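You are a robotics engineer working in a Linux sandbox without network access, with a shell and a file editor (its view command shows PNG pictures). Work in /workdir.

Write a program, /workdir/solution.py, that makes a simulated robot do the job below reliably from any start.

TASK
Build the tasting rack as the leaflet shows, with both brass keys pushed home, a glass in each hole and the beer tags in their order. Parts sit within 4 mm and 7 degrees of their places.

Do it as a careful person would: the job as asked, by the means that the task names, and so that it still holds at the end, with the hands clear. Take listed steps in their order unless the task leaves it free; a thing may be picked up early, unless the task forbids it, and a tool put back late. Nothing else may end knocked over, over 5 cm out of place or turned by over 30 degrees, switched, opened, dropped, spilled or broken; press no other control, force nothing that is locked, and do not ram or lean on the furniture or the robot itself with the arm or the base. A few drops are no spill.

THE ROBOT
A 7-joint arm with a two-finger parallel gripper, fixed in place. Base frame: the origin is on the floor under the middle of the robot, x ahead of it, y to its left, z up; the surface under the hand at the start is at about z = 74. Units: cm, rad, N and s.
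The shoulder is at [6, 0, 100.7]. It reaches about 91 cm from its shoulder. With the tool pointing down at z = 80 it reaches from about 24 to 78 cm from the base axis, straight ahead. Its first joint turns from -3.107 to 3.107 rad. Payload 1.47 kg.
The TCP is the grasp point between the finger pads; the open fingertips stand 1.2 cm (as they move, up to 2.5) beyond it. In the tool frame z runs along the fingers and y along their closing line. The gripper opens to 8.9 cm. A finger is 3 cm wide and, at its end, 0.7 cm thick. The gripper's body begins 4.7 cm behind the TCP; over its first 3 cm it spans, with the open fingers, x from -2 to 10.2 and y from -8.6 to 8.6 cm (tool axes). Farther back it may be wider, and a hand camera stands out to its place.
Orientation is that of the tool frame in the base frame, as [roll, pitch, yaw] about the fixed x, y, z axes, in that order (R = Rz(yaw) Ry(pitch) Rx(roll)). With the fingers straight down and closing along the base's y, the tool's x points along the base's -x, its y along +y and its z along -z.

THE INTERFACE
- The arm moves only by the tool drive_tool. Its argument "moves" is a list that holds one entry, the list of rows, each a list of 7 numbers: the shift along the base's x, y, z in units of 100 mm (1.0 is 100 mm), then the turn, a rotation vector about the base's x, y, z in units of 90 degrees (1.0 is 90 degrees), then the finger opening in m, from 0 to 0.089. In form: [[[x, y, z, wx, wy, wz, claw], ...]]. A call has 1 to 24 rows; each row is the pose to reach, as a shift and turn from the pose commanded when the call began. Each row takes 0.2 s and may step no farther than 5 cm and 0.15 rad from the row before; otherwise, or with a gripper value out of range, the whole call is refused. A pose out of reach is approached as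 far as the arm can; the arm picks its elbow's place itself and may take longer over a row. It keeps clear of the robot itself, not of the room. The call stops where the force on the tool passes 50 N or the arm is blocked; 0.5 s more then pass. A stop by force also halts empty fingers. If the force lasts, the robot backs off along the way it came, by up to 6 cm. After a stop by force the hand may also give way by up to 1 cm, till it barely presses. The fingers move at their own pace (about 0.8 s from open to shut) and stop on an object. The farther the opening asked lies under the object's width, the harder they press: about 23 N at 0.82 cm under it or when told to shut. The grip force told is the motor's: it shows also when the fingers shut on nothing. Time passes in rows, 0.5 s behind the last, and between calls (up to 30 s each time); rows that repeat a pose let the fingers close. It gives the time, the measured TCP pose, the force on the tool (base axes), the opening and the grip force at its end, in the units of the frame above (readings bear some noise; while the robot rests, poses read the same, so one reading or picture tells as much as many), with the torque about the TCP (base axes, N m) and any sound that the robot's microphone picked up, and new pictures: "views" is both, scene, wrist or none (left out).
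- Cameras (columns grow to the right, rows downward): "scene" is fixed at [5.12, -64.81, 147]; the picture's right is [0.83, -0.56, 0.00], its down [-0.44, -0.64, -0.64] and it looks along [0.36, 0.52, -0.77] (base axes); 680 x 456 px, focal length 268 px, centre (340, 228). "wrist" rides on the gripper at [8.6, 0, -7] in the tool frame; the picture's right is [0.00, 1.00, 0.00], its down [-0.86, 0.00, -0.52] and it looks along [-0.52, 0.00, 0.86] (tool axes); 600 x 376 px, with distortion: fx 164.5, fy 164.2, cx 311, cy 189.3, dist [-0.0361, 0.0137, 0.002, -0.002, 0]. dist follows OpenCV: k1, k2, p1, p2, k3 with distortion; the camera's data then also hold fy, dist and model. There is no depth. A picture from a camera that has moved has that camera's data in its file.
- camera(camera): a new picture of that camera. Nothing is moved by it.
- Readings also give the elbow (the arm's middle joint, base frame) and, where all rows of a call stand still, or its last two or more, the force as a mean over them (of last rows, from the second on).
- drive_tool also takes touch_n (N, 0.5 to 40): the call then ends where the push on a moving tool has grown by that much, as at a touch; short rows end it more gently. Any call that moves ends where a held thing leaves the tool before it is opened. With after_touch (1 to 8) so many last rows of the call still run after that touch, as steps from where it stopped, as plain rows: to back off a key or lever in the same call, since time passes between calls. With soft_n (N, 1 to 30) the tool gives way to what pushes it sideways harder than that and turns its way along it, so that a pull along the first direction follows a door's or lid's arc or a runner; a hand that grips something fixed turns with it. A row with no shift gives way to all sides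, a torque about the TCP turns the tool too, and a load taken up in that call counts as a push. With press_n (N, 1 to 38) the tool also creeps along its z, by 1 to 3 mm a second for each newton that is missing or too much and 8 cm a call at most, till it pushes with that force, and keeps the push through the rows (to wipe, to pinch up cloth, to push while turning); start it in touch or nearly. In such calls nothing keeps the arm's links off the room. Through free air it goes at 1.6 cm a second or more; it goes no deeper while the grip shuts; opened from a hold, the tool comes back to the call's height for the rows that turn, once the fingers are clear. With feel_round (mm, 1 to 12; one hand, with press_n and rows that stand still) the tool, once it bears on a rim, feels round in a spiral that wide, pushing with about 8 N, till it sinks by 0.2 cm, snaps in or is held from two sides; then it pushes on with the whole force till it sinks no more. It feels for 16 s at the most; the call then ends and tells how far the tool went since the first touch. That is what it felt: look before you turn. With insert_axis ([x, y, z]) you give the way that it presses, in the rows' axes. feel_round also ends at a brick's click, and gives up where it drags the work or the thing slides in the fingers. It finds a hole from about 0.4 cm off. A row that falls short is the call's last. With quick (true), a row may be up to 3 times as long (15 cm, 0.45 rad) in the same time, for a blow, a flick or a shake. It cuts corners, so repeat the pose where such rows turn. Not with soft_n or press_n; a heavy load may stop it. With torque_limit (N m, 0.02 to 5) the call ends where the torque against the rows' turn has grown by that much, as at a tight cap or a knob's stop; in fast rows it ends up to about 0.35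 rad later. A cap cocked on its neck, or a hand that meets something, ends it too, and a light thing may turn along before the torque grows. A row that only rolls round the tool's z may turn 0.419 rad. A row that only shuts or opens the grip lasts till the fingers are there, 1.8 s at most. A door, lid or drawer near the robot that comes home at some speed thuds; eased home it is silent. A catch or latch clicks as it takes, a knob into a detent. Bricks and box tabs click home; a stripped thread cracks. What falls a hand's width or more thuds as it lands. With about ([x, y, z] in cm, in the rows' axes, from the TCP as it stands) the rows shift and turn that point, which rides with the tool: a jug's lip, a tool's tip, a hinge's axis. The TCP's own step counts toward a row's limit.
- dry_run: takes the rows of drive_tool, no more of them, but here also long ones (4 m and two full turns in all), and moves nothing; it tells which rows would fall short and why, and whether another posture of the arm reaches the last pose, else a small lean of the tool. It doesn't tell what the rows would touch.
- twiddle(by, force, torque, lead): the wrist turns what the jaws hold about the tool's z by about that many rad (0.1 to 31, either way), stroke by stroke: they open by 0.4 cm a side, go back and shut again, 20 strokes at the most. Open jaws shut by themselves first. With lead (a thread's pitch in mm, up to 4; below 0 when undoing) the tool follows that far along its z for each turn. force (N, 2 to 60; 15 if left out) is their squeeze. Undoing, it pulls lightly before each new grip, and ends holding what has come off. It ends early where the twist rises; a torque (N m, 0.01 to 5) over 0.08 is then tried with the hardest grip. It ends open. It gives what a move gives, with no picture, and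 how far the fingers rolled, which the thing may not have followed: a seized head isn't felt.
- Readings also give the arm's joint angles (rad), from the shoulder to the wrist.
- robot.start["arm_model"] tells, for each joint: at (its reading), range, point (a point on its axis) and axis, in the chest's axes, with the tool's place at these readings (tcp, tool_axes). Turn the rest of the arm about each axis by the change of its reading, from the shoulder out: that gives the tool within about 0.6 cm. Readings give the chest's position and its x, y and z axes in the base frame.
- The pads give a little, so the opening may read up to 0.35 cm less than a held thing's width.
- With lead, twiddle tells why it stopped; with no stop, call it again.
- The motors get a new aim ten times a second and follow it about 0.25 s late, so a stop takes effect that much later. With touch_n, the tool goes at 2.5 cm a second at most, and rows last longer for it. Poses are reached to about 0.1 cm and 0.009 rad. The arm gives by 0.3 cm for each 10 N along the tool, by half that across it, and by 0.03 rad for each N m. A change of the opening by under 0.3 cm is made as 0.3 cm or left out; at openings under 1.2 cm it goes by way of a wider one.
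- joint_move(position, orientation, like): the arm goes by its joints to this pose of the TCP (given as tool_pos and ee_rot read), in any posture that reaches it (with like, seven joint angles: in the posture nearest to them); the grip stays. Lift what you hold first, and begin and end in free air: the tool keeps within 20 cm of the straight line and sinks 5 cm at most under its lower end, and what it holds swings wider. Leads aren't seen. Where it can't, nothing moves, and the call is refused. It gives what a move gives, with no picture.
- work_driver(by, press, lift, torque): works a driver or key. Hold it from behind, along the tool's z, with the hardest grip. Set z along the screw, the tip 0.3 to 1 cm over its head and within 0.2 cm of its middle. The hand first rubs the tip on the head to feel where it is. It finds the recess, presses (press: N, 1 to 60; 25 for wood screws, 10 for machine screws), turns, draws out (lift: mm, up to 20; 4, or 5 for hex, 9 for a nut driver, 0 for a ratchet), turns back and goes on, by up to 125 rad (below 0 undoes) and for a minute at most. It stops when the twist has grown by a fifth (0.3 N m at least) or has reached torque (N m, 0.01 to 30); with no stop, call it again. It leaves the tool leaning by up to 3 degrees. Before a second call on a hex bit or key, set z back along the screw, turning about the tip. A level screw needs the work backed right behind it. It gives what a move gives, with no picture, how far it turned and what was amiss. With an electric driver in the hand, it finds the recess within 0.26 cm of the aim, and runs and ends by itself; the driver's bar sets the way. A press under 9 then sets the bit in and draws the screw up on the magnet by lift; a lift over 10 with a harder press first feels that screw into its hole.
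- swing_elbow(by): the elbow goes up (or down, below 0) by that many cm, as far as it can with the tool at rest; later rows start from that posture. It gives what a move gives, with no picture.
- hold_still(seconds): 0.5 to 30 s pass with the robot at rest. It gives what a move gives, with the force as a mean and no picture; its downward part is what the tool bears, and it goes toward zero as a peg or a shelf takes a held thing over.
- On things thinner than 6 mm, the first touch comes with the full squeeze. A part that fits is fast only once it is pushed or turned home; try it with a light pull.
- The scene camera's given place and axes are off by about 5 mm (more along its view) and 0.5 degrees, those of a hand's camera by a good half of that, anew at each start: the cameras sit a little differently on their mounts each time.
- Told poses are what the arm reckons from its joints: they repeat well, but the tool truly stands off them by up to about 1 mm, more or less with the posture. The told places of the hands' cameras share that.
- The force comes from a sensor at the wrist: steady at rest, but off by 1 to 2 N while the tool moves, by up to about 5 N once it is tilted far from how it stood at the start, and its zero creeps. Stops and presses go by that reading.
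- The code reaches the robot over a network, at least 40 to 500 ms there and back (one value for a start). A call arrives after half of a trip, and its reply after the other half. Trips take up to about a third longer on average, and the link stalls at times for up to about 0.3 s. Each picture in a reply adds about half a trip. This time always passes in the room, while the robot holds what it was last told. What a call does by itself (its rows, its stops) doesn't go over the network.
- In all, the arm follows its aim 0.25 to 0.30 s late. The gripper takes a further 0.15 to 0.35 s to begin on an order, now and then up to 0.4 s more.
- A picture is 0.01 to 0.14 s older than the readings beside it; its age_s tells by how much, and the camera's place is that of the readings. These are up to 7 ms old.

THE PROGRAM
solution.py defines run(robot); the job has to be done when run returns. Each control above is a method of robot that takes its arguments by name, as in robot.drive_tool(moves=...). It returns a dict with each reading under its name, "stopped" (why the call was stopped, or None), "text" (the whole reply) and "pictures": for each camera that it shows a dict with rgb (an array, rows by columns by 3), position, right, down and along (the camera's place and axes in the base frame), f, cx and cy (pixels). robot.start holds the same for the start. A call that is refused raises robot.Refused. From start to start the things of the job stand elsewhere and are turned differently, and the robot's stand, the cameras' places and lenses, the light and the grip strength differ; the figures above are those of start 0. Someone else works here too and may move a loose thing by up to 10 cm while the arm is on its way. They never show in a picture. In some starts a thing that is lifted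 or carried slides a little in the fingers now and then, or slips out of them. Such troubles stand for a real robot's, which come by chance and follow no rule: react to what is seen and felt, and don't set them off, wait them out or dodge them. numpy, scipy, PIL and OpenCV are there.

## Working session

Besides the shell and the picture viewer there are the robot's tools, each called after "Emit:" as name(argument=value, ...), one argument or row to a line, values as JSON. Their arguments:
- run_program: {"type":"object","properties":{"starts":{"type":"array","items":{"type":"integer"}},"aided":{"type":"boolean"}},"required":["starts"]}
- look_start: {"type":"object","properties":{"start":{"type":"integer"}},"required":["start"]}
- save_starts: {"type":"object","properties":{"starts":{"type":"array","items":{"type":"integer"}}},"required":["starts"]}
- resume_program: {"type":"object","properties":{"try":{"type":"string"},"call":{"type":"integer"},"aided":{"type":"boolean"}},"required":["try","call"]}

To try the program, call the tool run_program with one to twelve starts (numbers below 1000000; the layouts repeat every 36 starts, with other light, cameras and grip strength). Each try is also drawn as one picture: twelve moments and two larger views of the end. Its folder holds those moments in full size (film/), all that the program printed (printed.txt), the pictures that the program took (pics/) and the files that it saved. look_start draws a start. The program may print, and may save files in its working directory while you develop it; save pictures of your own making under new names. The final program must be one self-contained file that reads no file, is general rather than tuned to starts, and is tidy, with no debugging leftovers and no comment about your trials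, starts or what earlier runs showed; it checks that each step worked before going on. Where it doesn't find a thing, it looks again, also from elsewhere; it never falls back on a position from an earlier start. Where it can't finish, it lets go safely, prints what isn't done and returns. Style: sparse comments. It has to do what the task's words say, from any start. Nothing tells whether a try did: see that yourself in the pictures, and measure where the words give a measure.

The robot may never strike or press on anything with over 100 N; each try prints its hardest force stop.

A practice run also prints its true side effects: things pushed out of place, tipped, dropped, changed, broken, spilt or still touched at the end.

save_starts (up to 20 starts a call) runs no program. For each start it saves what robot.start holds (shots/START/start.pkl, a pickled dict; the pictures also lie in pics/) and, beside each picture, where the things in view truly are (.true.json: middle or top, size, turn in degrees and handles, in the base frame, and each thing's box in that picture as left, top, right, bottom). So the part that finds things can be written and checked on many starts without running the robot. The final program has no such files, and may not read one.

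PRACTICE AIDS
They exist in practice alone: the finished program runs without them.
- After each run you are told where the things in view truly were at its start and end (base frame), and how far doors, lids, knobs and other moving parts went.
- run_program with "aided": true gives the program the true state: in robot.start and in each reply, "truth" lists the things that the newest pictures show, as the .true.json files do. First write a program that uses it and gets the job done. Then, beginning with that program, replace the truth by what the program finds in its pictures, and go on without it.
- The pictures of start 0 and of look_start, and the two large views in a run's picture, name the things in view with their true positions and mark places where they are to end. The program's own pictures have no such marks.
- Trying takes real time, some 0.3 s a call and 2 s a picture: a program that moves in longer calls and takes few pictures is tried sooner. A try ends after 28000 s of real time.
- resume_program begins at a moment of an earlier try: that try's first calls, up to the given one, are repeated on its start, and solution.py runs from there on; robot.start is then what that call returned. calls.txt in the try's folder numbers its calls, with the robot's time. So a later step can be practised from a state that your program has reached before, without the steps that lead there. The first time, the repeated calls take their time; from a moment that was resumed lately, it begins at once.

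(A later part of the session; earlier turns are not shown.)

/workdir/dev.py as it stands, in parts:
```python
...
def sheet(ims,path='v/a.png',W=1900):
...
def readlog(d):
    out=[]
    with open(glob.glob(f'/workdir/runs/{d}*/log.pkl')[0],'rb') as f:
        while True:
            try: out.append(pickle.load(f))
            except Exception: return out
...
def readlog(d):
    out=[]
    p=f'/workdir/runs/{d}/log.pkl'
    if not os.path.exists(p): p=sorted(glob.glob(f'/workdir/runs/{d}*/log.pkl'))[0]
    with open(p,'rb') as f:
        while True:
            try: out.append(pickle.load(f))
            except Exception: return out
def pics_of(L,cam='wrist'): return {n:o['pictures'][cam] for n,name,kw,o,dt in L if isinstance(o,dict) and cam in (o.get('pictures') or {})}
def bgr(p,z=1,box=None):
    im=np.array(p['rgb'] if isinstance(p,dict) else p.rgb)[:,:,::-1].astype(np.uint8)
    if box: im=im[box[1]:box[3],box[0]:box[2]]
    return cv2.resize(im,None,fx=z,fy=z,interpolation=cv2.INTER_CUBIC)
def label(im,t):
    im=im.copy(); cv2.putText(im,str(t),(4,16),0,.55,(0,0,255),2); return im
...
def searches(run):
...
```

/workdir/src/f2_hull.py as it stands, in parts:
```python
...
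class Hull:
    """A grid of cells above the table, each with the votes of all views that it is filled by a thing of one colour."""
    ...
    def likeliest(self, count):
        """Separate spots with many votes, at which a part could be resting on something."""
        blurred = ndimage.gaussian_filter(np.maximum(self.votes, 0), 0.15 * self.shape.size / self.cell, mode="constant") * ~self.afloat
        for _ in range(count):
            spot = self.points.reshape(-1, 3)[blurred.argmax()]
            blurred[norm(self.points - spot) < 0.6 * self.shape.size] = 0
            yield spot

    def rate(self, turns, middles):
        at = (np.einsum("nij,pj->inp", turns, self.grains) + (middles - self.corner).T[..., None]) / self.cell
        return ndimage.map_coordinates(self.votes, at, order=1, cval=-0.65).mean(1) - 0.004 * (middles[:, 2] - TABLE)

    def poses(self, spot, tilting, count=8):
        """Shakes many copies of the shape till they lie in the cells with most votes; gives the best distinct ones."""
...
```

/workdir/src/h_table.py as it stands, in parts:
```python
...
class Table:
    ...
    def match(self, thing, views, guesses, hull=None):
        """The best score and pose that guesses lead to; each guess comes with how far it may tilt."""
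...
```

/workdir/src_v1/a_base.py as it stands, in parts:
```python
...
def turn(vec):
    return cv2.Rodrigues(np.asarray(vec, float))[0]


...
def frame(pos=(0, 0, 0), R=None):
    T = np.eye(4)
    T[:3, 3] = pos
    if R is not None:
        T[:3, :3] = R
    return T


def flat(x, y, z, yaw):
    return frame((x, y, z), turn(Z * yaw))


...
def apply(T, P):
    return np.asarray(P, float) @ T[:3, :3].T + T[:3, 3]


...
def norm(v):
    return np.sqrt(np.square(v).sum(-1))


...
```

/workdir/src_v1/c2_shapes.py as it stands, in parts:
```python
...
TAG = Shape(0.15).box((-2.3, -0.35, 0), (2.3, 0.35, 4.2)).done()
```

```bash
cd /workdir; grep -v -E '^[0-9]+ (travel|fit|elbow)' runs/016_start3/notes.txt | cut -c1-200 | sed -n 1,200p; OMP_NUM_THREADS=1 python3 verdict.py 016
```

```text
10 calibrate [-0.073  0.126 -0.254 -0.004 -0.001  0.001 -0.003 -0.107 -0.32  -0.   ] 0.995
17 calibrate [-0.055  0.103 -0.295 -0.003 -0.001  0.001 -0.009  0.037  0.059 -0.    -0.035 -0.057 -0.   ] 0.993
17 tags [3 0 4 1 2] [np.float64(2.6377183432636233), np.float64(0.12951613660657205)]
17 loose [0.95  0.942 0.919 0.76  0.74  0.283 0.277] [0.766 0.761 0.422]
17 pick leg [60.801 43.998 75.6  ] 2.892 1.2 [ 0.677 70.277 82.492 -0.632  0.    -0.   ]
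22 grip 1.2 [-0.3 -0.2  0.1] (np.float64(0.035300581801165735), np.float64(0.006406400763409451))
23 lift 1.2 [ 0.2  0.1 -0.3] None
25 inhand leg [-0.042  0.02   0.009 -0.001 -0.002  0.001] 0.811 107
27 lower [-0.005 -0.009 -0.013] [-0.8  0.1  0.7] stopped in row 16: the force o
30 confirm leg True (np.float64(0.013739907194076856), np.float64(0.0034602468227180137))
30 pick leg [50.788 43.568 75.595] 2.891 1.2 [ 0.772 62.484 82.487 -0.728  0.    -0.   ]
35 grip 1.2 [-0.6  0.   0. ] (np.float64(0.13466572732805016), np.float64(0.007376699522502806))
36 lift 1.2 [-0.3  0.1 -0.2] None
39 inhand leg [-0.03   0.022  0.016 -0.001 -0.003  0.001] 0.886 117
41 lower [-0.001  0.008  0.012] [-0.3 -0.1  0.5] stopped in row 16: the force o
44 confirm leg True (np.float64(0.016752285446127366), np.float64(0.0012020173560354423))
44 pick deck [33.889  3.829 75.191] 2.698 6.0 [ 0.137 28.142 76.324  1.432 -0.    -0.   ]
51 grip 6.01 [-0.6 -0.2  0.1] (np.float64(0.0363180470514033), np.float64(0.002923542648537148))
52 lift 6.01 [-0.3 -0.1 -1.3] None
55 inhand deck [ 0.011  0.032 -0.025 -0.001 -0.    -0.001] 0.816 111
58 lower [0.092 0.025 0.025] [-0.7  0.4  0.4] stopped in row 2: the force on
61 confirm deck True (np.float64(0.027401592169742372), np.float64(0.0014816335674791205))
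61 pick key [ 54.74  -31.979  74.   ] 1.115 1.4 [-0.594 57.636 77.005  0.893 -0.117  0.094]
68 grip 1.45 [-0.3 -0.1  0.1] (np.float64(0.020069679781754418), np.float64(0.002416355028325355))
69 lift 1.41 [-0.3 -0.1 -0.7] None
71 inhand key [ 0.012  0.032  0.005 -0.001 -0.     0.001] 0.943 100
73 lower [-0.009 -0.045 -0.425] [-0.6  0.1 -0.2] None
74 lower [ 0.091 -0.005 -0.205] [0.1 0.1 0.7] stopped in row 12: the force o
76 slide [ 1.031 -0.056  0.048]
80 home 0.012 [-0.5  1.   0.4] None
83 confirm key True (np.float64(0.021334993947358227), np.float64(0.0003614147613859502))
83 pick key [ 37.39  -31.517  74.   ] 2.229 1.6 [-0.808 44.992 77.499 -2.607  0.     0.   ]
90 grip 1.41 [0.  0.3 0. ] (np.float64(0.046427363061625725), np.float64(0.003346482057068127))
91 lift 1.41 [ 0.  -0.2 -0.5] None
92 DROP key 0 24 [ 35.431 -32.046  77.55 ]
92 TROUBLE the key was dropped None
102 locate key 1.117 [ 35.783 -31.865  74.915] [-0.  0.  1.]
102 pick key [ 35.783 -31.865  74.   ] 0.314 1.4 [-0.834 44.423 76.846 -0.664  0.    -0.   ]
110 grip 1.41 [-0.2 -0.2  0.1] (np.float64(0.050903271235376094), np.float64(0.002786293681572434))
111 lift 1.41 [ 0.  -0.3 -0.8] None
113 inhand key [-0.032  0.028 -0.003 -0.    -0.002 -0.   ] 0.947 90
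115 lower [-0.002  0.015 -0.403] [-0.6  0.3 -0.3] None
116 lower [ 0.008  0.015 -0.193] [-0.1  0.2  0.5] stopped in row 12: the force o
118 slide [ 1.011 -0.013 -0.043]
122 home -0.014 [-0.2 -0.9  0. ] None
125 confirm key True (np.float64(0.023442618582116343), np.float64(0.0008004360921768872))
125 pick pilsner tag [60.279 36.938 74.52 ] 0.913 4.6 [ 0.6   65.422 80.019 -0.556 -0.079 -0.127]
130 grip 4.6 [0.2 0.4 2.6] (np.float64(0.0868208075505291), np.float64(0.0010391634431931387))
131 lift 4.6 [ 0.1  0.4 -0.2] None
132 DROP pilsner tag 3 19 [53.447 26.903 88.803]
132 TROUBLE the pilsner tag was dropped None
144 locate pilsner tag 0.765 [60.312 36.396 77.671] [-0.083  0.037 -0.996]
156 locate pilsner tag 0.717 [60.384 36.957 77.615] [ 0. -0.  1.]
156 pick pilsner tag [60.384 36.957 75.6  ] 1.053 0.7 [ 0.597 65.751 79.972  1.008 -0.     0.   ]
162 grip 0.67 [-0.2 -0.3  0.2] (np.float64(0.061609675787825134), np.float64(0.005143300876831074))
163 lift 0.67 [-0.3 -0.4 -0.1] None
165 inhand pilsner tag [-0.04   0.022 -0.008 -0.001 -0.002  0.001] 0.617 79
167 lower [-0.013  0.036  1.117] [-0.6  0.3  0.1] stopped in row 12: the force o
170 lower [0.028 0.026 2.117] [-0.3 -0.1  0.2] stopped in row 5: the force on
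170 slid 1.017
173 inhand pilsner tag [-0.02   0.024 -0.001 -0.001 -0.     0.001] 0.5 64
176 lower [0.024 0.001 0.036] [-1.   0.3  1. ] stopped in row 19: the force o
179 confirm pilsner tag True (np.float64(0.021142320267585567), np.float64(0.0033382264902911025))
179 pick wheat tag [47.679 36.415 74.546] 0.829 0.7 [ 0.718 55.346 78.919  0.896  0.     0.   ]
184 grip 0.67 [-0.5 -0.2  0.1] (np.float64(0.05951949885681195), np.float64(0.006036971474683877))
185 lift 0.67 [-0.4 -0.2 -0.3] None
187 inhand wheat tag [ 0.013  0.023  0.007 -0.001  0.    -0.   ] 0.875 112
189 lower [-0.037 -0.03   0.983] [ 0.1 -0.2  0.1] stopped in row 12: the force o
192 lower [ 0.045 -0.003  1.113] [0.  0.1 0.7] stopped in row 9: the force on
192 slid 0.013
195 inhand wheat tag [-0.001 -0.003 -0.001  0.     0.    -0.001] 0.82 105
198 lower [ 0.015 -0.02  -0.091] [-0.4 -0.3  0.6] stopped in row 20: the force o
201 confirm wheat tag True (np.float64(0.03734011777384876), np.float64(0.004451298830391783))
201 pick pale ale tag [64.498 37.137 74.567] 0.805 0.7 [ 0.566 69.288 78.94   1.049 -0.    -0.   ]
206 grip 0.71 [-0.5 -0.2  0.4] (np.float64(0.09792815679253743), np.float64(0.005006682700765827))
207 lift 0.67 [-0.2 -0.3  0. ] None
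209 inhand pale ale tag [-0.01   0.025  0.003 -0.001 -0.     0.   ] 0.891 114
211 lower [0.052 0.016 0.932] [-0.2 -0.1  0. ] stopped in row 13: the force o
214 lower [0.044 0.035 1.162] [-0.6 -0.3  0.6] stopped in row 9: the force on
214 slid 0.062
217 inhand pale ale tag [-0.002  0.001  0.003  0.     0.    -0.   ] 0.891 114
220 lower [-0.002 -0.057 -0.096] [ 0.1 -0.2  0.6] stopped in row 20: the force o
223 confirm pale ale tag True (np.float64(0.03311142619776136), np.float64(0.0032528383222031414))
223 pick amber tag [51.918 36.578 74.543] 0.808 0.7 [ 0.673 58.705 78.915  0.941  0.    -0.   ]
228 grip 0.71 [-0.4 -0.4 -0.2] (np.float64(0.0442171742517446), np.float64(0.0008627857892372216))
229 lift 0.67 [-0.2 -0.2 -0.3] None
230 DROP amber tag 5 20 [45.146 12.041 84.752]
230 TROUBLE the amber tag was dropped None
241 locate amber tag 1.121 [43.48  22.601 76.454] [-0. -1. -0.]
256 locate amber tag 1.14 [43.481 22.592 76.465] [0.006 1.    0.027]
256 check leg False
256 check pilsner tag False
256 pick amber tag [41.568 23.458 76.45 ] 2.856 4.6 [ 0.566 43.091 78.549 -0.991 -0.    -0.   ]
262 grip 4.6 [-0.2 -0.1 -0.4] (np.float64(0.03804055189985814), np.float64(0.0023961655011364214))
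263 lift 4.6 [ 0.1 -0.3 -1.6] None
265 inhand amber tag [-0.096  0.029  0.038 -0.001  0.006  0.   ] 0.955 147
267 lower [0.054 0.055 0.022] [ 0.  -0.2  0.3] stopped in row 17: the force o
270 pick amber tag [31.219 32.994 74.35 ] 2.031 4.6 [ 0.882 45.635 76.653  2.789  0.271  0.737]
277 grip 4.6 [1.1 0.1 2.1] (np.float64(0.15951974585860884), np.float64(0.003457143408142257))
278 lift 4.6 [-0.1 -0.7 -1.2] None
280 inhand amber tag [0.045 0.    0.022 0.    0.001 0.   ] 0.534 62
282 lower [0.025 0.073 0.064] [ 0.4 -0.9 -0.8] stopped in row 16: the force o
285 pick amber tag [32.916 33.912 74.   ] 1.497 0.7 [ 0.9   43.298 78.372 -1.422 -0.    -0.   ]
290 grip 0.71 [ 0.  -0.5 -0.6] (np.float64(0.05183185480423376), np.float64(0.002105614913568103))
291 lift 0.67 [ 0.4 -0.3 -0.9] None
293 inhand amber tag [-0.031  0.036 -0.002  0.001 -0.001 -0.   ] 0.859 110
295 lower [ 0.002  0.019 -0.171] [-0.2 -0.6  0.1] stopped in row 16: the force o
298 confirm amber tag True (np.float64(0.07704108180248559), np.float64(0.0048910963250609635))
298 pick stout tag [56.124 36.775 74.559] 0.796 0.7 [ 0.633 62.166 78.932  0.982 -0.    -0.   ]
304 grip 0.67 [-0.2 -0.2 -0.3] (np.float64(0.045006953462588026), np.float64(0.0032004464892681256))
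305 lift 0.67 [ 0.  -0.4 -0.8] None
307 inhand stout tag [-0.034  0.029  0.002 -0.    -0.001  0.001] 0.781 100
309 lower [-0.019  0.05   1.076] [-0.1 -0.2  0.2] stopped in row 12: the force o
312 lower [-0.007 -0.022  1.136] [ 0.1 -0.2  0.3] stopped in row 10: the force o
312 slid 0.036
315 inhand stout tag [-0.022 -0.     0.003  0.    -0.     0.   ] 0.766 98
318 lower [ 0.003 -0.077  0.903] [ 0.1 -0.7 -0.5] stopped in row 15: the force o
321 lower [-0.005 -0.007 -0.097] [-0.1 -0.3  0. ] stopped in row 11: the force o
324 confirm stout tag True (np.float64(0.021182534306408447), np.float64(0.0014245915506449645))
324 pick glass [ 45. -46.  74.] 2.916 5.2 [-0.868 60.293 83.731  0.082  0.     0.   ]
326 rim 0.92048174 [-0.16  0.08  0.  ]
329 grip 5.08 [ 0.  -0.2 -0.4] (np.float64(0.05328147356263002), np.float64(0.005325046123178825))
330 lift 5.08 [ 0.  -0.3 -2.1] None
335 lower [ 0.072 -0.009 -0.001] [ 0.1  0.3 -0.4] stopped in row 7: the force on
338 rim 0.7539127 [0.16 0.08 0.  ]
338 confirm glass True (np.float64(0.17888543819989833), np.float64(0.0))
338 pick glass [ 61.4 -20.8  74. ] 2.875 5.2 [-0.359 59.163 83.731  0.097  0.     0.   ]
340 rim 0.91711915 [-0.08 -0.    0.  ]
343 grip 5.08 [ 0.2 -0.2 -0.4] (np.float64(0.121061176408294), np.float64(0.0022523101724703063))
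344 lift 5.08 [ 0.4  0.2 -1.5] None
350 lower [ 0.097 -0.009 -0.047] [ 0.3  0.1 -0.7] stopped in row 7: the force on
353 rim 0.7573019 [0.08 0.   0.  ]
353 confirm glass True (np.float64(0.07999999999990592), np.float64(0.0))
353 pick glass [ 45.4 -32.6  74. ] 2.861 5.2 [-0.691 51.123 83.731 -0.094  0.     0.   ]
355 rim 0.9136479 [-0.    0.16  0.  ]
358 grip 5.12 [ 0.1  0.2 -0.2] (np.float64(0.05252975044563788), np.float64(0.0031787616432080346))
359 lift 5.12 [ 0.1  0.  -1. ] None
360 DROP glass 7 36 [ 32.955 -23.928  86.766]
360 TROUBLE the glass was dropped None
371 locate glass 0.734 [ 36.327 -20.179  76.251] [ 0.017 -0.995  0.094]
371 pick glass [ 33.268 -23.798  75.945] 3.223 4.8 [-0.567 36.504 77.484 -1.706 -0.711  0.096]
374 TROUBLE the glass is no longer where it was None
384 locate glass 0.793 [ 36.483 -20.346  76.162] [-0.973 -0.219  0.067]
384 pick glass [ 33.304 -23.86   75.945] 3.223 4.8 [-0.569 36.749 77.484 -1.738 -0.707  0.119]
390 grip 4.77 [ 0.5  0.  -0.9] (np.float64(0.11174167655731693), np.float64(0.004638507970819037))
391 lift 4.77 [ 0.7 -0.3 -2.3] None
396 lower [ 0.009 -0.052  0.087] [ 1.6 -0.1 -1. ] stopped in row 16: the force o
399 rim 0 [0. 0. 0.]
399 TROUBLE the glass did not stay as it was put None
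410 pick glass [ 37.04 -30.08  74.  ] 2.869 5.2 [-0.77  43.209 83.731 -0.016  0.     0.   ]
412 rim 0.91480887 [-0.   -0.08  0.  ]
415 grip 5.12 [-0.2  0.1 -0.4] (np.float64(0.05914165835932892), np.float64(0.0048400621953685035))
416 lift 5.12 [-0.1 -0.1 -1.1] None
422 lower [0.003 0.028 0.002] [-0.2 -0.1 -0.3] stopped in row 7: the force on
425 rim 0.7668126 [ 0.08 -0.08  0.  ]
425 confirm glass True (np.float64(0.1131370849897805), np.float64(0.0))
425 pick glass [ 25.2 -19.2  74. ] 2.882 5.2 [-0.785 27.138 83.731 -0.     0.     0.   ]
427 rim 0.9346824 [-0.08  0.08  0.  ]
430 grip 5.08 [ 0.2 -0.1 -0.1] (np.float64(0.02932932211648359), np.float64(0.0030264292978654374))
431 lift 5.08 [-0.1 -0.6 -1.6] None
436 lower [ 0.032 -0.012 -0.008] [-0.4 -0.3 -0.3] stopped in row 7: the force on
439 rim 0.8099402 [0.16 0.   0.  ]
439 confirm glass True (np.float64(0.15999999999990422), np.float64(0.0))
439 pick glass [ 25.2 -11.2  74. ] 2.445 5.2 [-0.528 22.248 83.728  0.004 -0.001  0.15 ]
441 rim 0.89376545 [-0.16 -0.08  0.  ]
444 grip 5.08 [-0.2 -0.1 -0.3] (np.float64(0.05675401482484486), np.float64(0.003103812835523657))
445 lift 5.08 [ 0.  -0.4 -1.1] None
450 lower [ 0.041  0.075 -0.023] [-0.1 -0.1  0.4] stopped in row 7: the force on
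453 rim 0.8568289 [0.08 0.08 0.  ]
453 confirm glass True (np.float64(0.11313708498978364), np.float64(0.0))
457 check leg False
457 check leg False
457 check deck False
457 check key False
457 check key False
457 check pilsner tag False
457 check wheat tag False
457 check pale ale tag False
457 check amber tag False
457 check stout tag False
457 check glass False
457 check glass False
457 check glass False
457 check glass False
457 check glass False
016_start10 worst 18.62 ['flight glass 6.22 t0', 'flight glass 12.42 t0', 'flight glass 18.62 t0'] t=1336
016_start16 worst 45.59 ['rack leg 20.58 t90', 'glass deck 20.90 t0', 'brass key 25.32 t0', 'brass key 15.45 t0', 'pilsner tag 18.46 t0', 'wheat tag 31.39 t0', 'pale ale tag 29.42 t0', 'amber tag 40.97 t0', 'stout tag 45.00 t0', 'flight glass 45.59 t0', 'flight glass 39.40 t0', 'flight glass 33.22 t0', 'flight glass 27.05 t0', 'flight glass 20.90 t0'] t=398
016_start24 worst 0.19 OK t=1428
016_start3 worst 0.62 ['pilsner tag 0.62 t20'] t=1033
016_start33 worst 0.14 OK t=1512
016_start7 worst 0.21 OK t=1000
```

```bash
cd /workdir; OMP_NUM_THREADS=1 python3 show.py 016_start3 125 460 pilsner | grep -E 'pilsner|tag \[' | cut -c1-250 | head -30; OMP_NUM_THREADS=1 python3 show.py 016_start3 156 179 pilsner | cut -c1-220
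```

```text
130 drive 1  t273 [60.06, 36.88, 80.11] [3.141, -0.147, 0.045] F [0.2, 0.4, 2.6] w 4.6  ['tag [60.4, 36.8, 76.6] y-88 t0'] 
131 drive 6  t275 [60.04, 36.88, 83.56] [-3.14, -0.147, 0.045] F [0.1, 0.4, -0.2] w 4.6  ['tag [60.3, 36.8, 80.0] y-88 t0'] 
132 drive 7  t279 [53.18, 26.85, 94.3] [3.138, -0.148, 0.054] F [0.1, -0.1, 0.0] w 5.31  ['tag [60.3, 36.5, 77.2] y-86 t17'] 
162 drive 1  t382 [60.32, 37.19, 79.96] [3.138, 0.004, 1.626] F [-0.2, -0.3, 0.2] w 0.67  ['tag [60.4, 36.5, 77.2] y-87 t17'] 
163 drive 6  t384 [60.28, 37.16, 83.46] [3.138, 0.004, 1.626] F [-0.3, -0.4, -0.1] w 0.67  ['tag [60.3, 36.5, 80.7] y-87 t17'] 
164 drive 16  t388 [42.52, 15.7, 83.1] [3.14, 0.0, 1.639] F [-0.5, -0.2, -0.1] w 0.67  ['tag [42.5, 15.0, 80.3] y-86 t17'] 
165 cam ['tag [42.5, 15.0, 80.4] y-86 t17']
166 drive 2  t390 [42.48, 15.79, 82.83] [3.14, 0.0, 1.639] F [-0.7, -0.4, 0.0] w 0.67  ['tag [42.5, 15.1, 80.1] y-86 t17'] 
167 drive 16 {'touch_n': 4} t393 [42.49, 15.84, 80.52] [-3.141, 0.0, 1.639] F [-0.6, 0.3, 0.1] w 0.67 stopped in row 12: the force on the tool changed by as much as was asked; the commanded po ['tag [42.5, 15.2, 77.7] y-86 t17'] 
168 drive 3  t395 [42.49, 15.81, 82.03] [3.14, 0.0, 1.639] F [-0.4, 0.0, 0.0] w 0.67  ['tag [42.5, 15.1, 79.3] y-86 t17'] 
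169 drive 1  t396 [43.14, 15.84, 81.99] [-3.141, 0.0, 1.639] F [-0.4, -0.2, -0.6] w 0.67  ['tag [43.2, 15.2, 79.2] y-86 t17'] 
170 drive 16 {'touch_n': 4} t398 [43.13, 15.87, 81.52] [3.14, 0.0, 1.639] F [-0.3, -0.1, 0.2] w 0.67 stopped in row 5: the force on the tool changed by as much as was asked; the commanded pos ['tag [43.2, 15.2, 78.7] y-86 t17'] 
171 drive 2  t399 [43.11, 15.88, 82.06] [3.14, 0.0, 1.639] F [-0.2, 0.0, 0.0] w 0.67  ['tag [43.1, 15.2, 79.3] y-86 t17'] 
172 drive 4  t401 [42.5, 15.81, 84.12] [3.14, 0.0, 1.639] F [-0.5, -0.1, 0.0] w 0.67  ['tag [42.5, 15.2, 81.3] y-86 t17'] 
174 drive 2  t402 [42.51, 15.81, 83.78] [3.14, 0.0, 1.639] F [-0.4, 0.2, -0.2] w 0.67  ['tag [42.5, 15.2, 81.0] y-86 t17'] 
177 drive 1  t410 [42.5, 15.83, 80.5] [-3.141, 0.0, 1.639] F [-0.6, -0.3, 0.3] w 1.91  ['tag [42.5, 15.3, 77.6] y-86 t20'] 
156 cam 
157 swing  {'by': 30} t373 [52.33, 42.42, 90.99] [3.141, 0.005, 2.494] F [-0.3, -0.2, -0.6] w 8.88   
158 drive 11  t376 [60.42, 36.84, 84.45] [-3.139, -0.002, 1.609] F [-0.8, -0.2, -0.1] w 2.65   
159 cam 
160 drive 1  t378 [60.34, 37.19, 84.01] [3.138, 0.004, 1.626] F [-0.3, 0.3, -0.4] w 2.65   
161 drive 8 {'touch_n': 6} t380 [60.33, 37.19, 79.96] [3.138, 0.004, 1.626] F [-0.3, 0.1, -0.3] w 2.65   
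162 drive 1  t382 [60.32, 37.19, 79.96] [3.138, 0.004, 1.626] F [-0.2, -0.3, 0.2] w 0.67  ['tag [60.4, 36.5, 77.2] y-87 t17'] 
163 drive 6  t384 [60.28, 37.16, 83.46] [3.138, 0.004, 1.626] F [-0.3, -0.4, -0.1] w 0.67  ['tag [60.3, 36.5, 80.7] y-87 t17'] 
164 drive 16  t388 [42.52, 15.7, 83.1] [3.14, 0.0, 1.639] F [-0.5, -0.2, -0.1] w 0.67  ['tag [42.5, 15.0, 80.3] y-86 t17'] 
165 cam ['tag [42.5, 15.0, 80.4] y-86 t17']
166 drive 2  t390 [42.48, 15.79, 82.83] [3.14, 0.0, 1.639] F [-0.7, -0.4, 0.0] w 0.67  ['tag [42.5, 15.1, 80.1] y-86 t17'] 
167 drive 16 {'touch_n': 4} t393 [42.49, 15.84, 80.52] [-3.141, 0.0, 1.639] F [-0.6, 0.3, 0.1] w 0.67 stopped in row 12: the force on the tool changed by as much as was asked; the commanded po ['tag [42.5, 15.2, 77.7] y-
168 drive 3  t395 [42.49, 15.81, 82.03] [3.14, 0.0, 1.639] F [-0.4, 0.0, 0.0] w 0.67  ['tag [42.5, 15.1, 79.3] y-86 t17'] 
169 drive 1  t396 [43.14, 15.84, 81.99] [-3.141, 0.0, 1.639] F [-0.4, -0.2, -0.6] w 0.67  ['tag [43.2, 15.2, 79.2] y-86 t17'] 
170 drive 16 {'touch_n': 4} t398 [43.13, 15.87, 81.52] [3.14, 0.0, 1.639] F [-0.3, -0.1, 0.2] w 0.67 stopped in row 5: the force on the tool changed by as much as was asked; the commanded pos ['tag [43.2, 15.2, 78.7] y-8
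171 drive 2  t399 [43.11, 15.88, 82.06] [3.14, 0.0, 1.639] F [-0.2, 0.0, 0.0] w 0.67  ['tag [43.1, 15.2, 79.3] y-86 t17'] 
172 drive 4  t401 [42.5, 15.81, 84.12] [3.14, 0.0, 1.639] F [-0.5, -0.1, 0.0] w 0.67  ['tag [42.5, 15.2, 81.3] y-86 t17'] 
173 cam 
174 drive 2  t402 [42.51, 15.81, 83.78] [3.14, 0.0, 1.639] F [-0.4, 0.2, -0.2] w 0.67  ['tag [42.5, 15.2, 81.0] y-86 t17'] 
175 drive 2  t404 [42.51, 15.82, 83.79] [3.14, 0.0, 1.639] F [-0.5, -0.1, -0.1] w 0.67   
176 drive 20 {'touch_n': 4} t408 [42.5, 15.84, 80.5] [-3.141, 0.0, 1.639] F [-1.0, 0.3, 1.0] w 0.67 stopped in row 19: the force on the tool changed by as much as was asked; the commanded po  
177 drive 1  t410 [42.5, 15.83, 80.5] [-3.141, 0.0, 1.639] F [-0.6, -0.3, 0.3] w 1.91  ['tag [42.5, 15.3, 77.6] y-86 t20'] 
178 drive 3  t412 [42.5, 15.85, 85.04] [3.14, -0.002, 1.639] F [-0.3, 0.1, 0.1] w 1.91   
179 cam 
```

```bash
cd /workdir; grep -B1 -h -E 'confirm .*tag' runs/01[456]*/notes.txt | grep ' fit ' | awk '{print $(NF-1), $NF, $3}' | sort -n | head -20; echo; grep -B1 -h -E 'check .*tag' runs/01[456]*/notes.txt | grep ' fit ' | awk '{print $(NF-1), $NF, $3}' | sort -n | head -20; grep -E '^(179|457) fit pils' runs/016_start3/notes.txt; grep -h 'inhand .*tag' runs/01[2456]*/notes.txt | awk '{print $(NF-1), $NF, $3}' | sort -n | head -20 | tr '\n' ';'
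```

```text
0.755 83 amber
0.773 85 amber
0.773 85 wheat
0.773 85 wheat
0.782 86 pale
0.791 87 pale
0.809 89 wheat
0.818 90 amber
0.818 90 stout
0.827 91 amber
0.827 91 stout
0.827 91 stout
0.833 90 pilsner
0.836 92 amber
0.845 93 wheat
0.845 93 wheat
0.855 94 stout
0.862 94 stout
0.864 95 wheat
0.882 97 amber

0.557 505 pilsner
0.615 83 pilsner
0.625 110 pale
0.653 115 pale
0.788 538 pale
0.788 558 wheat
0.819 145 pale
0.824 145 pale
0.841 95 pilsner
0.845 125 wheat
0.848 112 pilsner
0.865 154 pale
0.87 154 pale
0.873 124 wheat
0.876 156 pale
0.886 117 pilsner
0.89 699 pilsner
0.892 132 wheat
0.893 478 pilsner
0.896 121 stout
179 fit pilsner tag [ 0.019 -0.009 -0.001  0.     0.003 -0.002] 0.833 90
457 fit pilsner tag [-0.023  0.115  0.002 -0.004 -0.001 -0.001] 0.615 83
0.455 70 pale;0.5 64 pilsner;0.509 59 pilsner;0.534 62 amber;0.602 77 stout;0.617 79 pilsner;0.639 78 amber;0.641 82 stout;0.648 83 stout;0.688 88 stout;0.695 89 amber;0.695 89 stout;0.701 75 stout;0.702 59 pale;0.703 90 stout;0.727 93 stout;0.727 93 stout;0.734 113 pilsner;0.734 113 pilsner;0.734 94 stout;
```

```bash
cd /workdir; cat > q20.py <<'E'
exec(open('dev.py').read())
run=sys.argv[1]; P=pics_of(readlog(run)); z=float(os.environ.get('Z',1))
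sheet([label(bgr(P[int(n)],z),n) for n in sys.argv[2:]])
E
OMP_NUM_THREADS=1 python3 - <<'E'
exec(open('/workdir/dev.py').read())
P=pics_of(readlog('016_start3')); print([n for n in P if 140<n<180 or n>450])
E
python3 q20.py 016_start3 148 150 152 159 165 179 455 457 156
```

```text
[141, 144, 148, 150, 152, 154, 156, 159, 165, 173, 179, 453, 455, 457]
```

View /workdir/v/a.png

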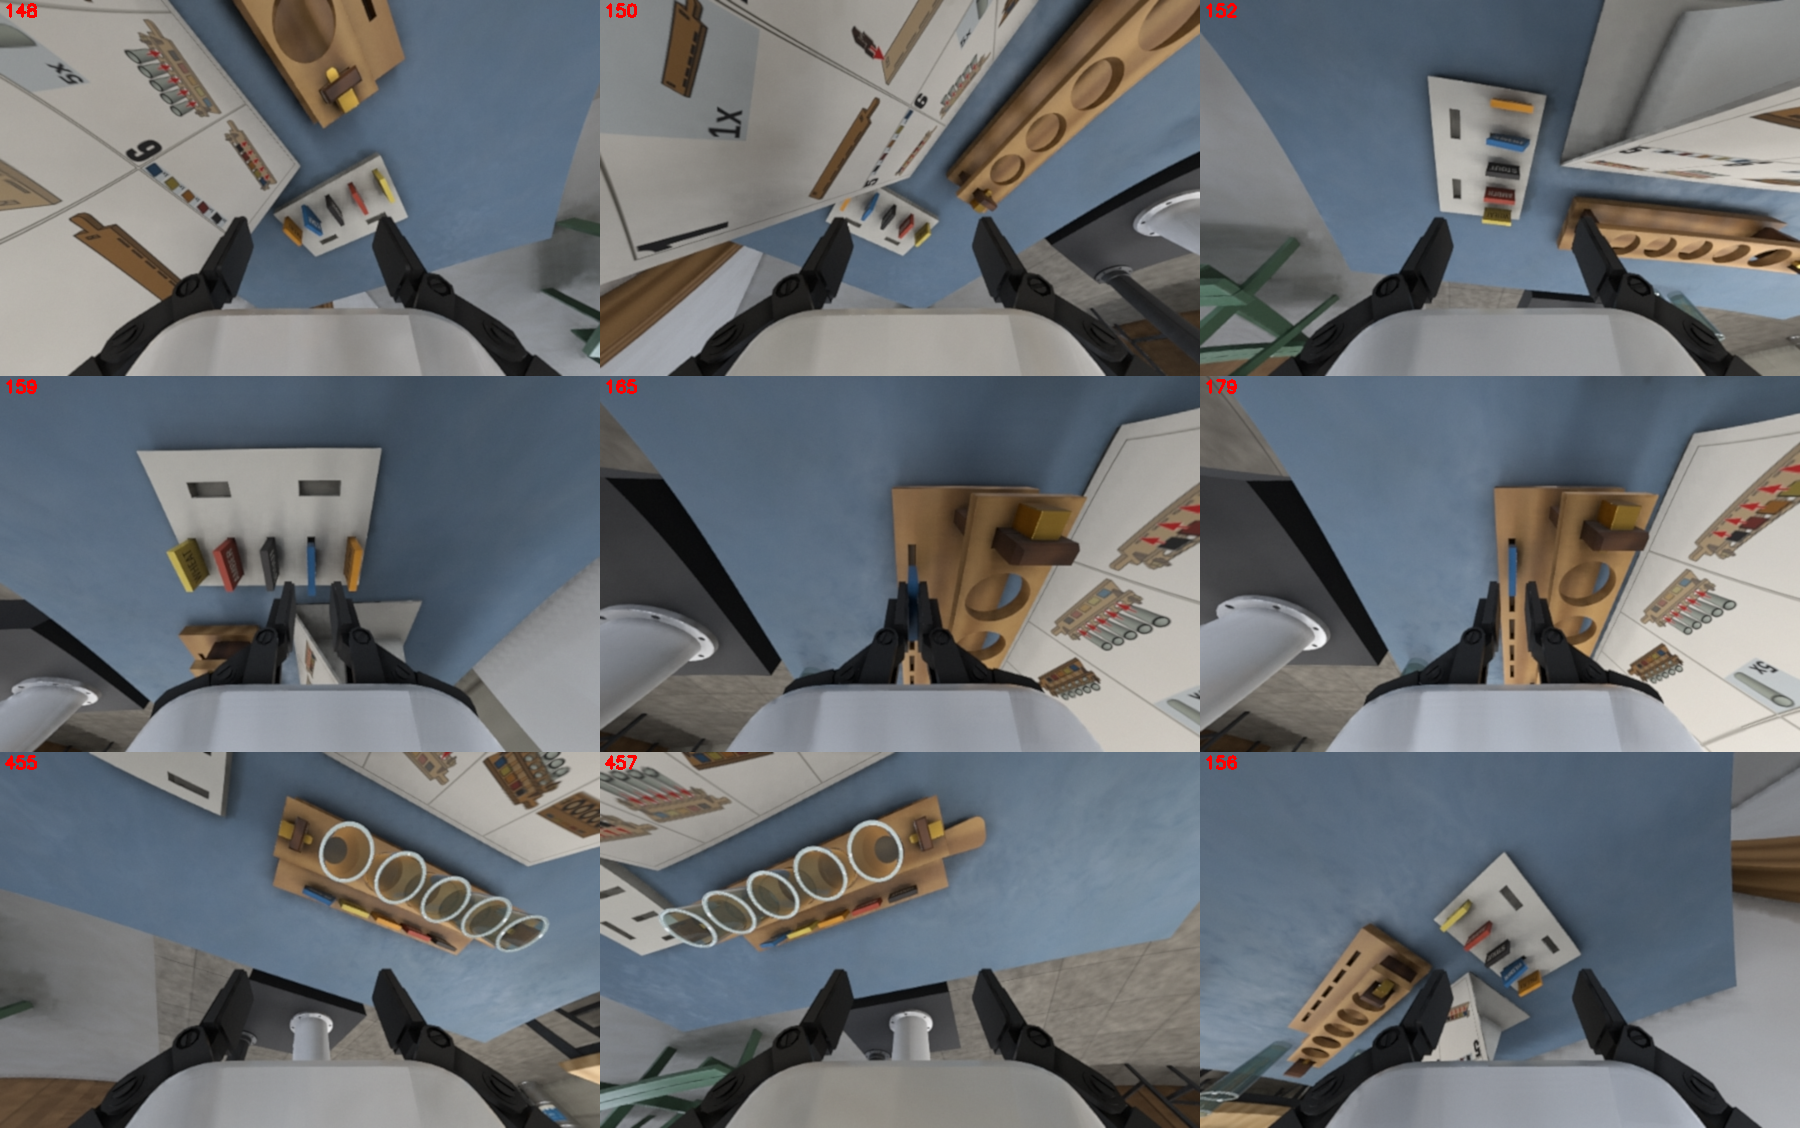

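```bash
cd /workdir; cat q18.py; cat > q21.py <<'E'
exec(open('dev.py').read())
def log(*a):
    if a[0]=='fit': print('   ',*a[2:])
for n,table,thing,V,spot,t in searches('016_start3'):
    if n not in (144,156): continue
    print(n,len(V),t and (t['centre'],t['yaw'],t['tilt']))
    others=table.others(thing)
    for centre in Hull(V,thing,others,spot,15,0.5).likeliest(3):
        print('centre',centre)
        hull=Hull(V,thing,others,centre,TAG.size/2+1.5,TAG.size/40)
        for k in (0,1):
            for p in hull.poses(centre,k):
                s,q=table.match(thing,V,[(0.1*k,p)],hull); print(k,round(s,2),apply(p,TAG.middle),p[2,:3],apply(q,TAG.middle),q[2,:3])
        break
    for a in (0.3,-0.3):
        p=flat(60.3,36.5,77.2,np.radians(-86))@frame((0,0,0),turn(Y*a))@frame(-TAG.middle)
        s,q=table.match(thing,V,[(0.1,p)],hull); print('true',round(s,2),apply(q,TAG.middle),q[2,:3],hull.rate(q[None,:3,:3],apply(q,[TAG.middle])))
E
OMP_NUM_THREADS=1 python3 q21.py | grep -v '^    '
```

```text
exec(open('/workdir/dev.py').read())
import time
last=[None]
def log(*a):
    if a[0]=='locate': last[0]=a
for pat in sys.argv[1:]:
  for d in sorted(glob.glob(f'runs/{pat}*')):
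    for n,table,thing,V,spot,t in searches(d[5:]):
        t0=time.time(); last[0]=(0,0,9); ok=table.locate(thing,V,spot)
        print(d[5:],n,thing.name,'sc %.2f'%last[0][2],'err %.2f tilt %.0f/%.0f'%(norm(thing.middle-t['centre']),np.degrees(np.arccos(min(1,thing.pose[2,2]))),t['tilt']) if ok and t else (ok,t and t['centre']),'%.0fs'%(time.time()-t0),flush=True)
144 5 ([60.3, 36.5, 77.2], -86.0, 17)
centre [61.946 30.908 74.75 ]
0 0.11 [62.337 30.82  74.122] [0. 1. 0.] [62.566 30.692 73.975] [ 0.  1. -0.]
0 0.09 [62.494 30.936 74.122] [ 0. -1.  0.] [62.68  30.699 73.965] [-0. -1. -0.]
0 0.54 [62.096 31.167 74.236] [0. 1. 0.] [62.309 30.812 74.128] [-0.  1. -0.]
0 0.54 [62.32  31.172 74.254] [ 0. -1.  0.] [62.413 30.82  74.13 ] [-0. -1. -0.]
0 0.21 [62.494 31.02  74.124] [ 0. -1.  0.] [62.51  30.878 73.956] [ 0. -1. -0.]
0 0.21 [62.37  31.019 74.14 ] [0. 1. 0.] [62.484 30.881 73.968] [ 0.  1. -0.]
0 0.31 [62.025 31.124 75.872] [ 0.  0. -1.] [62.263 31.266 76.02 ] [ 0. -0. -1.]
0 0.32 [61.912 31.1   75.873] [0. 0. 1.] [62.193 31.179 75.932] [-0. -0.  1.]
1 0.39 [61.602 30.231 75.72 ] [-0.    -0.492 -0.871] [62.035 29.949 75.97 ] [-0.006 -0.532 -0.847]
1 0.26 [62.153 30.382 75.782] [-0.001  0.446 -0.895] [62.645 30.024 76.093] [ 0.069  0.539 -0.84 ]
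1 0.38 [62.089 30.491 75.795] [ 0.005 -0.418  0.908] [62.669 29.969 75.79 ] [-0.04  -0.508  0.86 ]
1 0.37 [62.575 30.483 75.754] [0.002 0.458 0.889] [62.926 29.987 75.802] [0.006 0.509 0.861]
1 0.27 [62.193 30.462 75.952] [-0.89  -0.456  0.013] [62.549 30.071 76.125] [-0.854 -0.516  0.062]
1 0.32 [62.088 30.563 75.988] [-0.915  0.403  0.008] [62.464 30.135 76.252] [-0.836  0.546  0.054]
1 0.25 [62.432 30.972 74.138] [-0.001 -1.    -0.   ] [62.416 30.809 74.102] [-0.026 -1.    -0.013]
1 0.23 [62.448 30.735 74.136] [-0.     1.     0.006] [62.535 30.706 74.089] [-0.006  0.999  0.05 ]
true 0.02 [60.356 36.639 77.035] [-0.199  0.005  0.98 ] [-0.493]
true 0.36 [60.342 36.702 77.167] [ 0.294 -0.002  0.956] [-0.511]
```

```bash
cd /workdir; cat > q21.py <<'E'
exec(open('dev.py').read())
for n,table,thing,V,spot,t in searches('016_start3'):
    if n not in (144,156): continue
    print(n,len(V),t and (t['centre'],t['yaw'],t['tilt']))
    others=table.others(thing)
    for centre in Hull(V,thing,others,spot,15,0.5).likeliest(3):
        print('centre',centre)
        if norm(centre-(60.3,36.5,77.2))>3: continue
        hull=Hull(V,thing,others,centre,TAG.size/2+1.5,TAG.size/40)
        for k in (0,1):
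            for p in hull.poses(centre,k):
                s,q=table.match(thing,V,[(0.1*k,p)],hull); print(k,round(s,2),apply(p,TAG.middle),p[2,:3],apply(q,TAG.middle),q[2,:3],hull.rate(q[None,:3,:3],apply(q,[TAG.middle])))
        for a in (0.3,):
            p=flat(60.3,36.5,77.2,np.radians(-86))@frame((0,0,0),turn(Y*a))@frame(-TAG.middle)
            for a in (0.3,-0.3):
                p=flat(60.3,36.5,77.2,np.radians(-86))@frame((0,0,0),turn(Y*a))@frame(-TAG.middle)
                s,q=table.match(thing,V,[(0.1,p)],hull); print('true',round(s,2),apply(q,TAG.middle),q[2,:3],hull.rate(q[None,:3,:3],apply(q,[TAG.middle])))
E
OMP_NUM_THREADS=1 python3 q21.py; grep locate runs/016_start3/notes.txt
```

```text
144 5 ([60.3, 36.5, 77.2], -86.0, 17)
centre [61.946 30.908 74.75 ]
centre [60.446 36.408 76.75 ]
0 0.68 [60.366 36.5   77.755] [ 0.  0. -1.] [60.379 36.802 77.666] [ 0. -0. -1.] [0.133]
0 0.67 [60.364 36.512 77.753] [ 0.  0. -1.] [60.38  36.788 77.675] [-0.  0. -1.] [0.135]
0 0.69 [60.37  36.531 77.754] [0. 0. 1.] [60.378 36.791 77.661] [-0.  0.  1.] [0.133]
0 0.68 [60.367 36.492 77.749] [0. 0. 1.] [60.38  36.791 77.667] [ 0. -0.  1.] [0.134]
0 0.62 [60.367 36.304 77.951] [1. 0. 0.] [60.402 36.563 77.615] [ 1.  0. -0.] [0.062]
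0 0.61 [60.377 36.315 77.945] [-1.  0.  0.] [60.4   36.571 77.617] [-1. -0. -0.] [0.062]
0 0.62 [60.385 36.309 77.955] [-1.  0.  0.] [60.401 36.571 77.616] [-1. -0. -0.] [0.062]
0 0.61 [60.386 36.346 77.955] [1. 0. 0.] [60.401 36.571 77.614] [ 1.  0. -0.] [0.062]
1 0.67 [60.373 36.462 77.76 ] [0.007 0.032 0.999] [60.344 36.672 77.63 ] [ 0.091 -0.021  0.996] [0.123]
1 0.71 [60.369 36.56  77.764] [-0.013  0.04  -0.999] [60.349 36.647 77.637] [-0.073 -0.019 -0.997] [0.129]
1 0.71 [60.356 36.451 77.749] [-0.001 -0.024  1.   ] [60.333 36.654 77.673] [-0.075  0.03   0.997] [0.131]
1 0.76 [60.384 36.241 77.762] [-0.037 -0.039 -0.999] [60.309 36.395 77.672] [-0.081  0.037 -0.996] [0.124]
1 0.76 [60.394 36.289 77.941] [-0.999 -0.037  0.002] [60.359 36.588 77.692] [-0.989  0.02  -0.145] [0.097]
1 0.75 [60.378 36.302 77.944] [-0.999  0.048 -0.015] [60.339 36.414 77.831] [-0.994 -0.034  0.099] [0.111]
1 0.76 [60.392 36.257 77.964] [ 0.999  0.033 -0.005] [60.359 36.583 77.699] [ 0.989 -0.021 -0.146] [0.098]
1 0.71 [60.376 36.231 77.945] [ 0.998 -0.055 -0.015] [60.304 36.516 77.501] [ 0.994  0.037 -0.107] [0.065]
true 0.54 [60.356 36.639 77.035] [-0.199  0.005  0.98 ] [0.033]
true 0.94 [60.342 36.702 77.167] [ 0.294 -0.002  0.956] [0.069]
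centre [53.446 20.408 74.75 ]
102 locate key 1.117 [ 35.783 -31.865  74.915] [-0.  0.  1.]
144 locate pilsner tag 0.765 [60.312 36.396 77.671] [-0.083  0.037 -0.996]
156 locate pilsner tag 0.717 [60.384 36.957 77.615] [ 0. -0.  1.]
241 locate amber tag 1.121 [43.48  22.601 76.454] [-0. -1. -0.]
256 locate amber tag 1.14 [43.481 22.592 76.465] [0.006 1.    0.027]
371 locate glass 0.734 [ 36.327 -20.179  76.251] [ 0.017 -0.995  0.094]
384 locate glass 0.793 [ 36.483 -20.346  76.162] [-0.973 -0.219  0.067]
```

```bash
cd /workdir; grep -v -E '^[0-9]+ (travel|fit|elbow|check|inhand|lift)' runs/016_start10/notes.txt | cut -c1-170 | awk '$1>330' | head -70; grep -v -E '^[0-9]+ (travel|fit|elbow|check|inhand|lift)' runs/016_start16/notes.txt | cut -c1-170 | head -20
```

```text
335 locate wheat tag 1.071 [30.212 41.941 78.246] [0.02 0.01 1.  ]
335 pick wheat tag [30.212 41.941 76.1  ] 0.419 4.6 [ 1.047 48.443 81.619 -0.339  0.     0.   ]
341 grip 4.61 [0.2 0.3 0.1] (np.float64(0.03340775708650599), np.float64(0.008157846212285158))
346 lower [-0.003  0.062 -0.002] [0.3 0.  0.5] stopped in row 17: the force o
349 pick wheat tag [14.978 36.026 74.   ] 1.475 0.7 [ 1.327 37.145 78.372 -1.329 -0.     0.   ]
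355 grip 0.72 [ 0.2  0.  -0.2] (np.float64(0.09759573343765242), np.float64(0.0033785499349727388))
360 lower [ 0.077 -0.021  1.017] [0.4 0.3 0.9] stopped in row 12: the force o
363 lower [ 0.028 -0.048  1.037] [0.1 0.2 0.3] stopped in row 10: the force o
363 slid -0.063
369 lower [-0.022  0.081 -0.133] [-0.1  0.1  0.2] stopped in row 20: the force o
372 confirm wheat tag True (np.float64(0.043587588554616793), np.float64(0.003110848276566303))
372 pick pale ale tag [30.158 61.719 74.533] 0.796 0.7 [ 1.198 66.295 78.905  0.872 -0.    -0.   ]
379 grip 0.72 [ 0.5  0.  -0.3] (np.float64(0.02557528484552015), np.float64(0.0035100713627446885))
384 lower [-0.004  0.037 -0.135] [0.1 0.2 0.6] stopped in row 16: the force o
387 confirm pale ale tag True (np.float64(0.07437135210454647), np.float64(0.005279210563813248))
387 pick amber tag [19.147 55.715 74.541] 0.802 0.7 [ 1.339 57.262 78.913  0.728 -0.    -0.   ]
393 grip 0.68 [ 0.5  0.4 -0.3] (np.float64(0.04689907209653912), np.float64(0.0029853913638621977))
395 DROP amber tag 10 23 [34.284 22.167 78.71 ]
395 TROUBLE the amber tag was dropped None
406 locate amber tag 1.255 [25.605 30.268 76.143] [0. 0. 1.]
419 locate amber tag 1.249 [25.607 30.268 76.132] [ 0. -0.  1.]
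419 pick amber tag [25.607 30.268 74.   ] 1.462 0.7 [ 0.996 36.078 78.372  1.212  0.     0.   ]
424 grip 0.68 [ 0.4  0.5 -0.1] (np.float64(0.09522024173114703), np.float64(0.002922852275482234))
429 lower [-0.004  0.021 -0.092] [0.6 0.2 0.2] stopped in row 16: the force o
432 confirm amber tag True (np.float64(0.04230871886344961), np.float64(0.0022991280111785755))
432 pick stout tag [22.812 57.696 74.55 ] 0.788 0.7 [ 1.287 60.112 78.922  0.782 -0.    -0.   ]
437 grip 0.68 [ 0.   0.5 -0.4] (np.float64(0.05697223074717346), np.float64(0.005815659580456578))
442 lower [ 0.033  0.002 -0.104] [0.6 0.1 0. ] stopped in row 16: the force o
445 confirm stout tag True (np.float64(0.06094284217720348), np.float64(0.0035063312849361646))
445 pick glass [85.8 22.2 74. ] 1.111 5.2 [ 0.272 82.705 83.69  -0.01  -0.006 -0.6  ]
447 rim 0.8953638 [0.16 0.24 0.  ]
450 grip 5.11 [ 0.1  0.  -0.9] (np.float64(0.08595309921621445), np.float64(0.002778529590466459))
452 DROP glass 3 26 [75.249 19.376 86.682]
452 TROUBLE the glass was dropped None
476 pick glass [85.762 22.212 74.   ] 1.111 5.2 [ 0.272 82.671 83.69  -0.01  -0.006 -0.6  ]
478 rim 0.88324964 [-0.08  0.08  0.  ]
481 grip 5.04 [-0.1  0.8 -0.7] (np.float64(0.02283358733825056), np.float64(0.0025288013447953353))
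487 lower [ 0.009  0.098 -0.057] [-0.5  0.1 -0.2] stopped in row 7: the force on
490 rim 0.86945015 [0.08 0.08 0.  ]
490 confirm glass True (np.float64(0.11313708498971456), np.float64(0.0))
490 pick glass [76.8 16.2 74. ] 2.418 5.2 [ 0.225 72.599 83.728  0.037  0.005 -0.15 ]
492 TROUBLE the glass has been moved None
502 pick glass [75.8  2.4 74. ] 2.842 5.2 [ 0.035 69.842 83.731 -0.296  0.     0.   ]
506 rim 0.95043534 [-0.08 -0.16  0.  ]
509 grip 5.08 [-0.3  0.8 -0.3] (np.float64(0.07865923062357025), np.float64(0.0026581832822199815))
516 lower [0.042 0.05  0.063] [0.4 0.4 0.1] stopped in row 7: the force on
519 rim 0.79708713 [-0. -0.  0.]
519 confirm glass True (np.float64(1.3063169256249008e-13), np.float64(0.0))
519 pick glass [72.4  10.84 74.  ] 2.873 5.2 [ 0.162 67.282 83.731  0.1    0.     0.   ]
521 rim 0.94481957 [0.08 0.   0.  ]
524 grip 5.08 [ 0.4  0.6 -0.4] (np.float64(0.10129806938692125), np.float64(0.0056109833281185175))
526 DROP glass 11 25 [51.814 24.717 86.705]
526 TROUBLE the glass was dropped None
536 locate glass 0.403 [59.876  7.389 76.503] [-1. -0.  0.]
550 locate glass 0.489 [41.887 38.507 80.476] [ 0. -0.  1.]
566 locate glass 0.449 [41.956 38.397 80.526] [-0.001 -0.005  1.   ]
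566 pick glass [41.956 38.397 75.6  ] 2.378 5.2 [ 0.818 52.617 85.331  1.155 -0.     0.   ]
569 rim 0.76543146 [ 0.16 -0.24  0.  ]
572 grip 5.08 [ 0.4  0.5 -0.4] (np.float64(0.05384439747052486), np.float64(0.005294006222787318))
573 TROUBLE there is no free way for the hand None
573 TROUBLE there is no free way for the hand None
573 TROUBLE there is no free way for the hand None
573 TROUBLE there is no free way for the hand None
573 TROUBLE there is no free way for the hand None
573 TROUBLE there is no free way for the hand None
573 TROUBLE there is no free way for the hand None
573 TROUBLE there is no free way for the hand None
573 TROUBLE there is no free way for the hand None
573 TROUBLE there is no free way for the hand None
573 TROUBLE there is no free way for the hand None
10 calibrate [-0.135  0.027 -0.032  0.002  0.001 -0.005  0.002 -0.063 -0.022  0.005] 0.992
18 calibrate [-0.073  0.021 -0.093  0.002 -0.    -0.005  0.021  0.021  0.012 -0.    -0.057 -0.044  0.001] 0.979
18 tags [3 0 4 1 2] [np.float64(2.422657209846335), np.float64(0.47870635508598974)]
18 loose [0.972 0.956 0.954 0.952 0.742 0.331 0.228 0.223] [0.743 0.716 0.   ]
18 pick leg [50.856 43.302 75.6  ] 2.821 1.2 [ 0.768 62.34  82.492 -1.279  0.    -0.   ]
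23 grip 1.2 [0. 0. 0.] (np.float64(0.06639671081697174), np.float64(0.0030944504085583958))
28 lower [-0.07   0.019  0.831] [-0.5  0.  -0.1] stopped in row 13: the force o
31 lower [0.03  0.009 1.051] [-0.2  0.1  0.3] stopped in row 9: the force on
31 slid 0.001
37 lower [-0.035 -0.069 -0.002] [-0.2 -0.1  0. ] stopped in row 19: the force o
40 confirm leg True (np.float64(0.013368599985470549), np.float64(0.0048872949188265135))
40 pick leg [42.106 48.127 75.601] 2.832 1.2 [ 0.927 60.159 82.492 -1.44   0.    -0.   ]
45 grip 1.2 [ 0.1 -0.1 -0.1] (np.float64(0.01923519121760228), np.float64(0.0047128209506333354))
47 DROP leg 11 29 [55.451  8.679 89.816]
47 TROUBLE the leg was dropped None
57 locate leg 1.041 [56.424  8.444 74.557] [ 1. -0.  0.]
57 TROUBLE the leg cannot be reached None
68 locate leg 1.019 [56.424  8.459 74.604] [-1.  0.  0.]
68 TROUBLE the leg cannot be reached None
81 locate leg 1.039 [56.419  8.427 74.596] [-1. -0.  0.]
```

```bash
cd /workdir; OMP_NUM_THREADS=1 python3 show.py 016_start10 524 575 glass | cut -c1-250 | grep 'glass \['; OMP_NUM_THREADS=1 python3 - <<'E'
exec(open('/workdir/dev.py').read())
P=pics_of(readlog('016_start10')); print([n for n in P if 526<n<575])
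Q=pics_of(readlog('016_start16')); print([n for n in Q if 47<n<60])
ns=[n for n in P if 540<n<575]; ms=[n for n in Q if 47<n<60]
sheet([label(bgr(P[n]),n) for n in ns[1:4]+ns[-3:]]+[label(bgr(Q[n]),n) for n in ms[:3]])
E
```

```text
525 drive 6  t1138 [72.5, 10.83, 87.26] [-3.138, -0.002, 0.26] F [0.0, 0.4, -1.4] w 5.08  ['glass [72.4, 10.9, 82.3] y36 t0'] 
526 drive 15  t1143 [51.75, 24.68, 96.4] [3.14, -0.003, -0.497] F [0.0, 0.5, -0.1] w 6.41  ['glass [59.6, 7.3, 76.3] y22 t86'] 
573 drive 6  t1301 [42.11, 38.11, 88.9] [-3.138, 0.005, 1.972] F [0.3, 0.5, -1.0] w 5.08  ['glass [41.9, 38.5, 84.4] y-107 t0'] 
574 drive 24 {'touch_n': 4} t1331 [42.11, 38.14, 85.33] [-3.14, 0.003, 1.974] F [0.5, 0.7, -0.3] w 5.04 stopped in row 11: the force on the tool changed by as much as was asked; the commanded po ['glass [41.9, 38.5, 80.9] y-107 t0'] 
575 drive 1  t1332 [42.11, 38.14, 85.33] [-3.138, 0.003, 1.974] F [0.7, 0.7, -0.4] w 6.37  ['glass [41.8, 38.5, 80.9] y-107 t0'] 
[528, 530, 532, 534, 536, 540, 542, 544, 547, 550, 554, 557, 560, 563, 566, 569]
[49, 51, 53, 55, 57]
```

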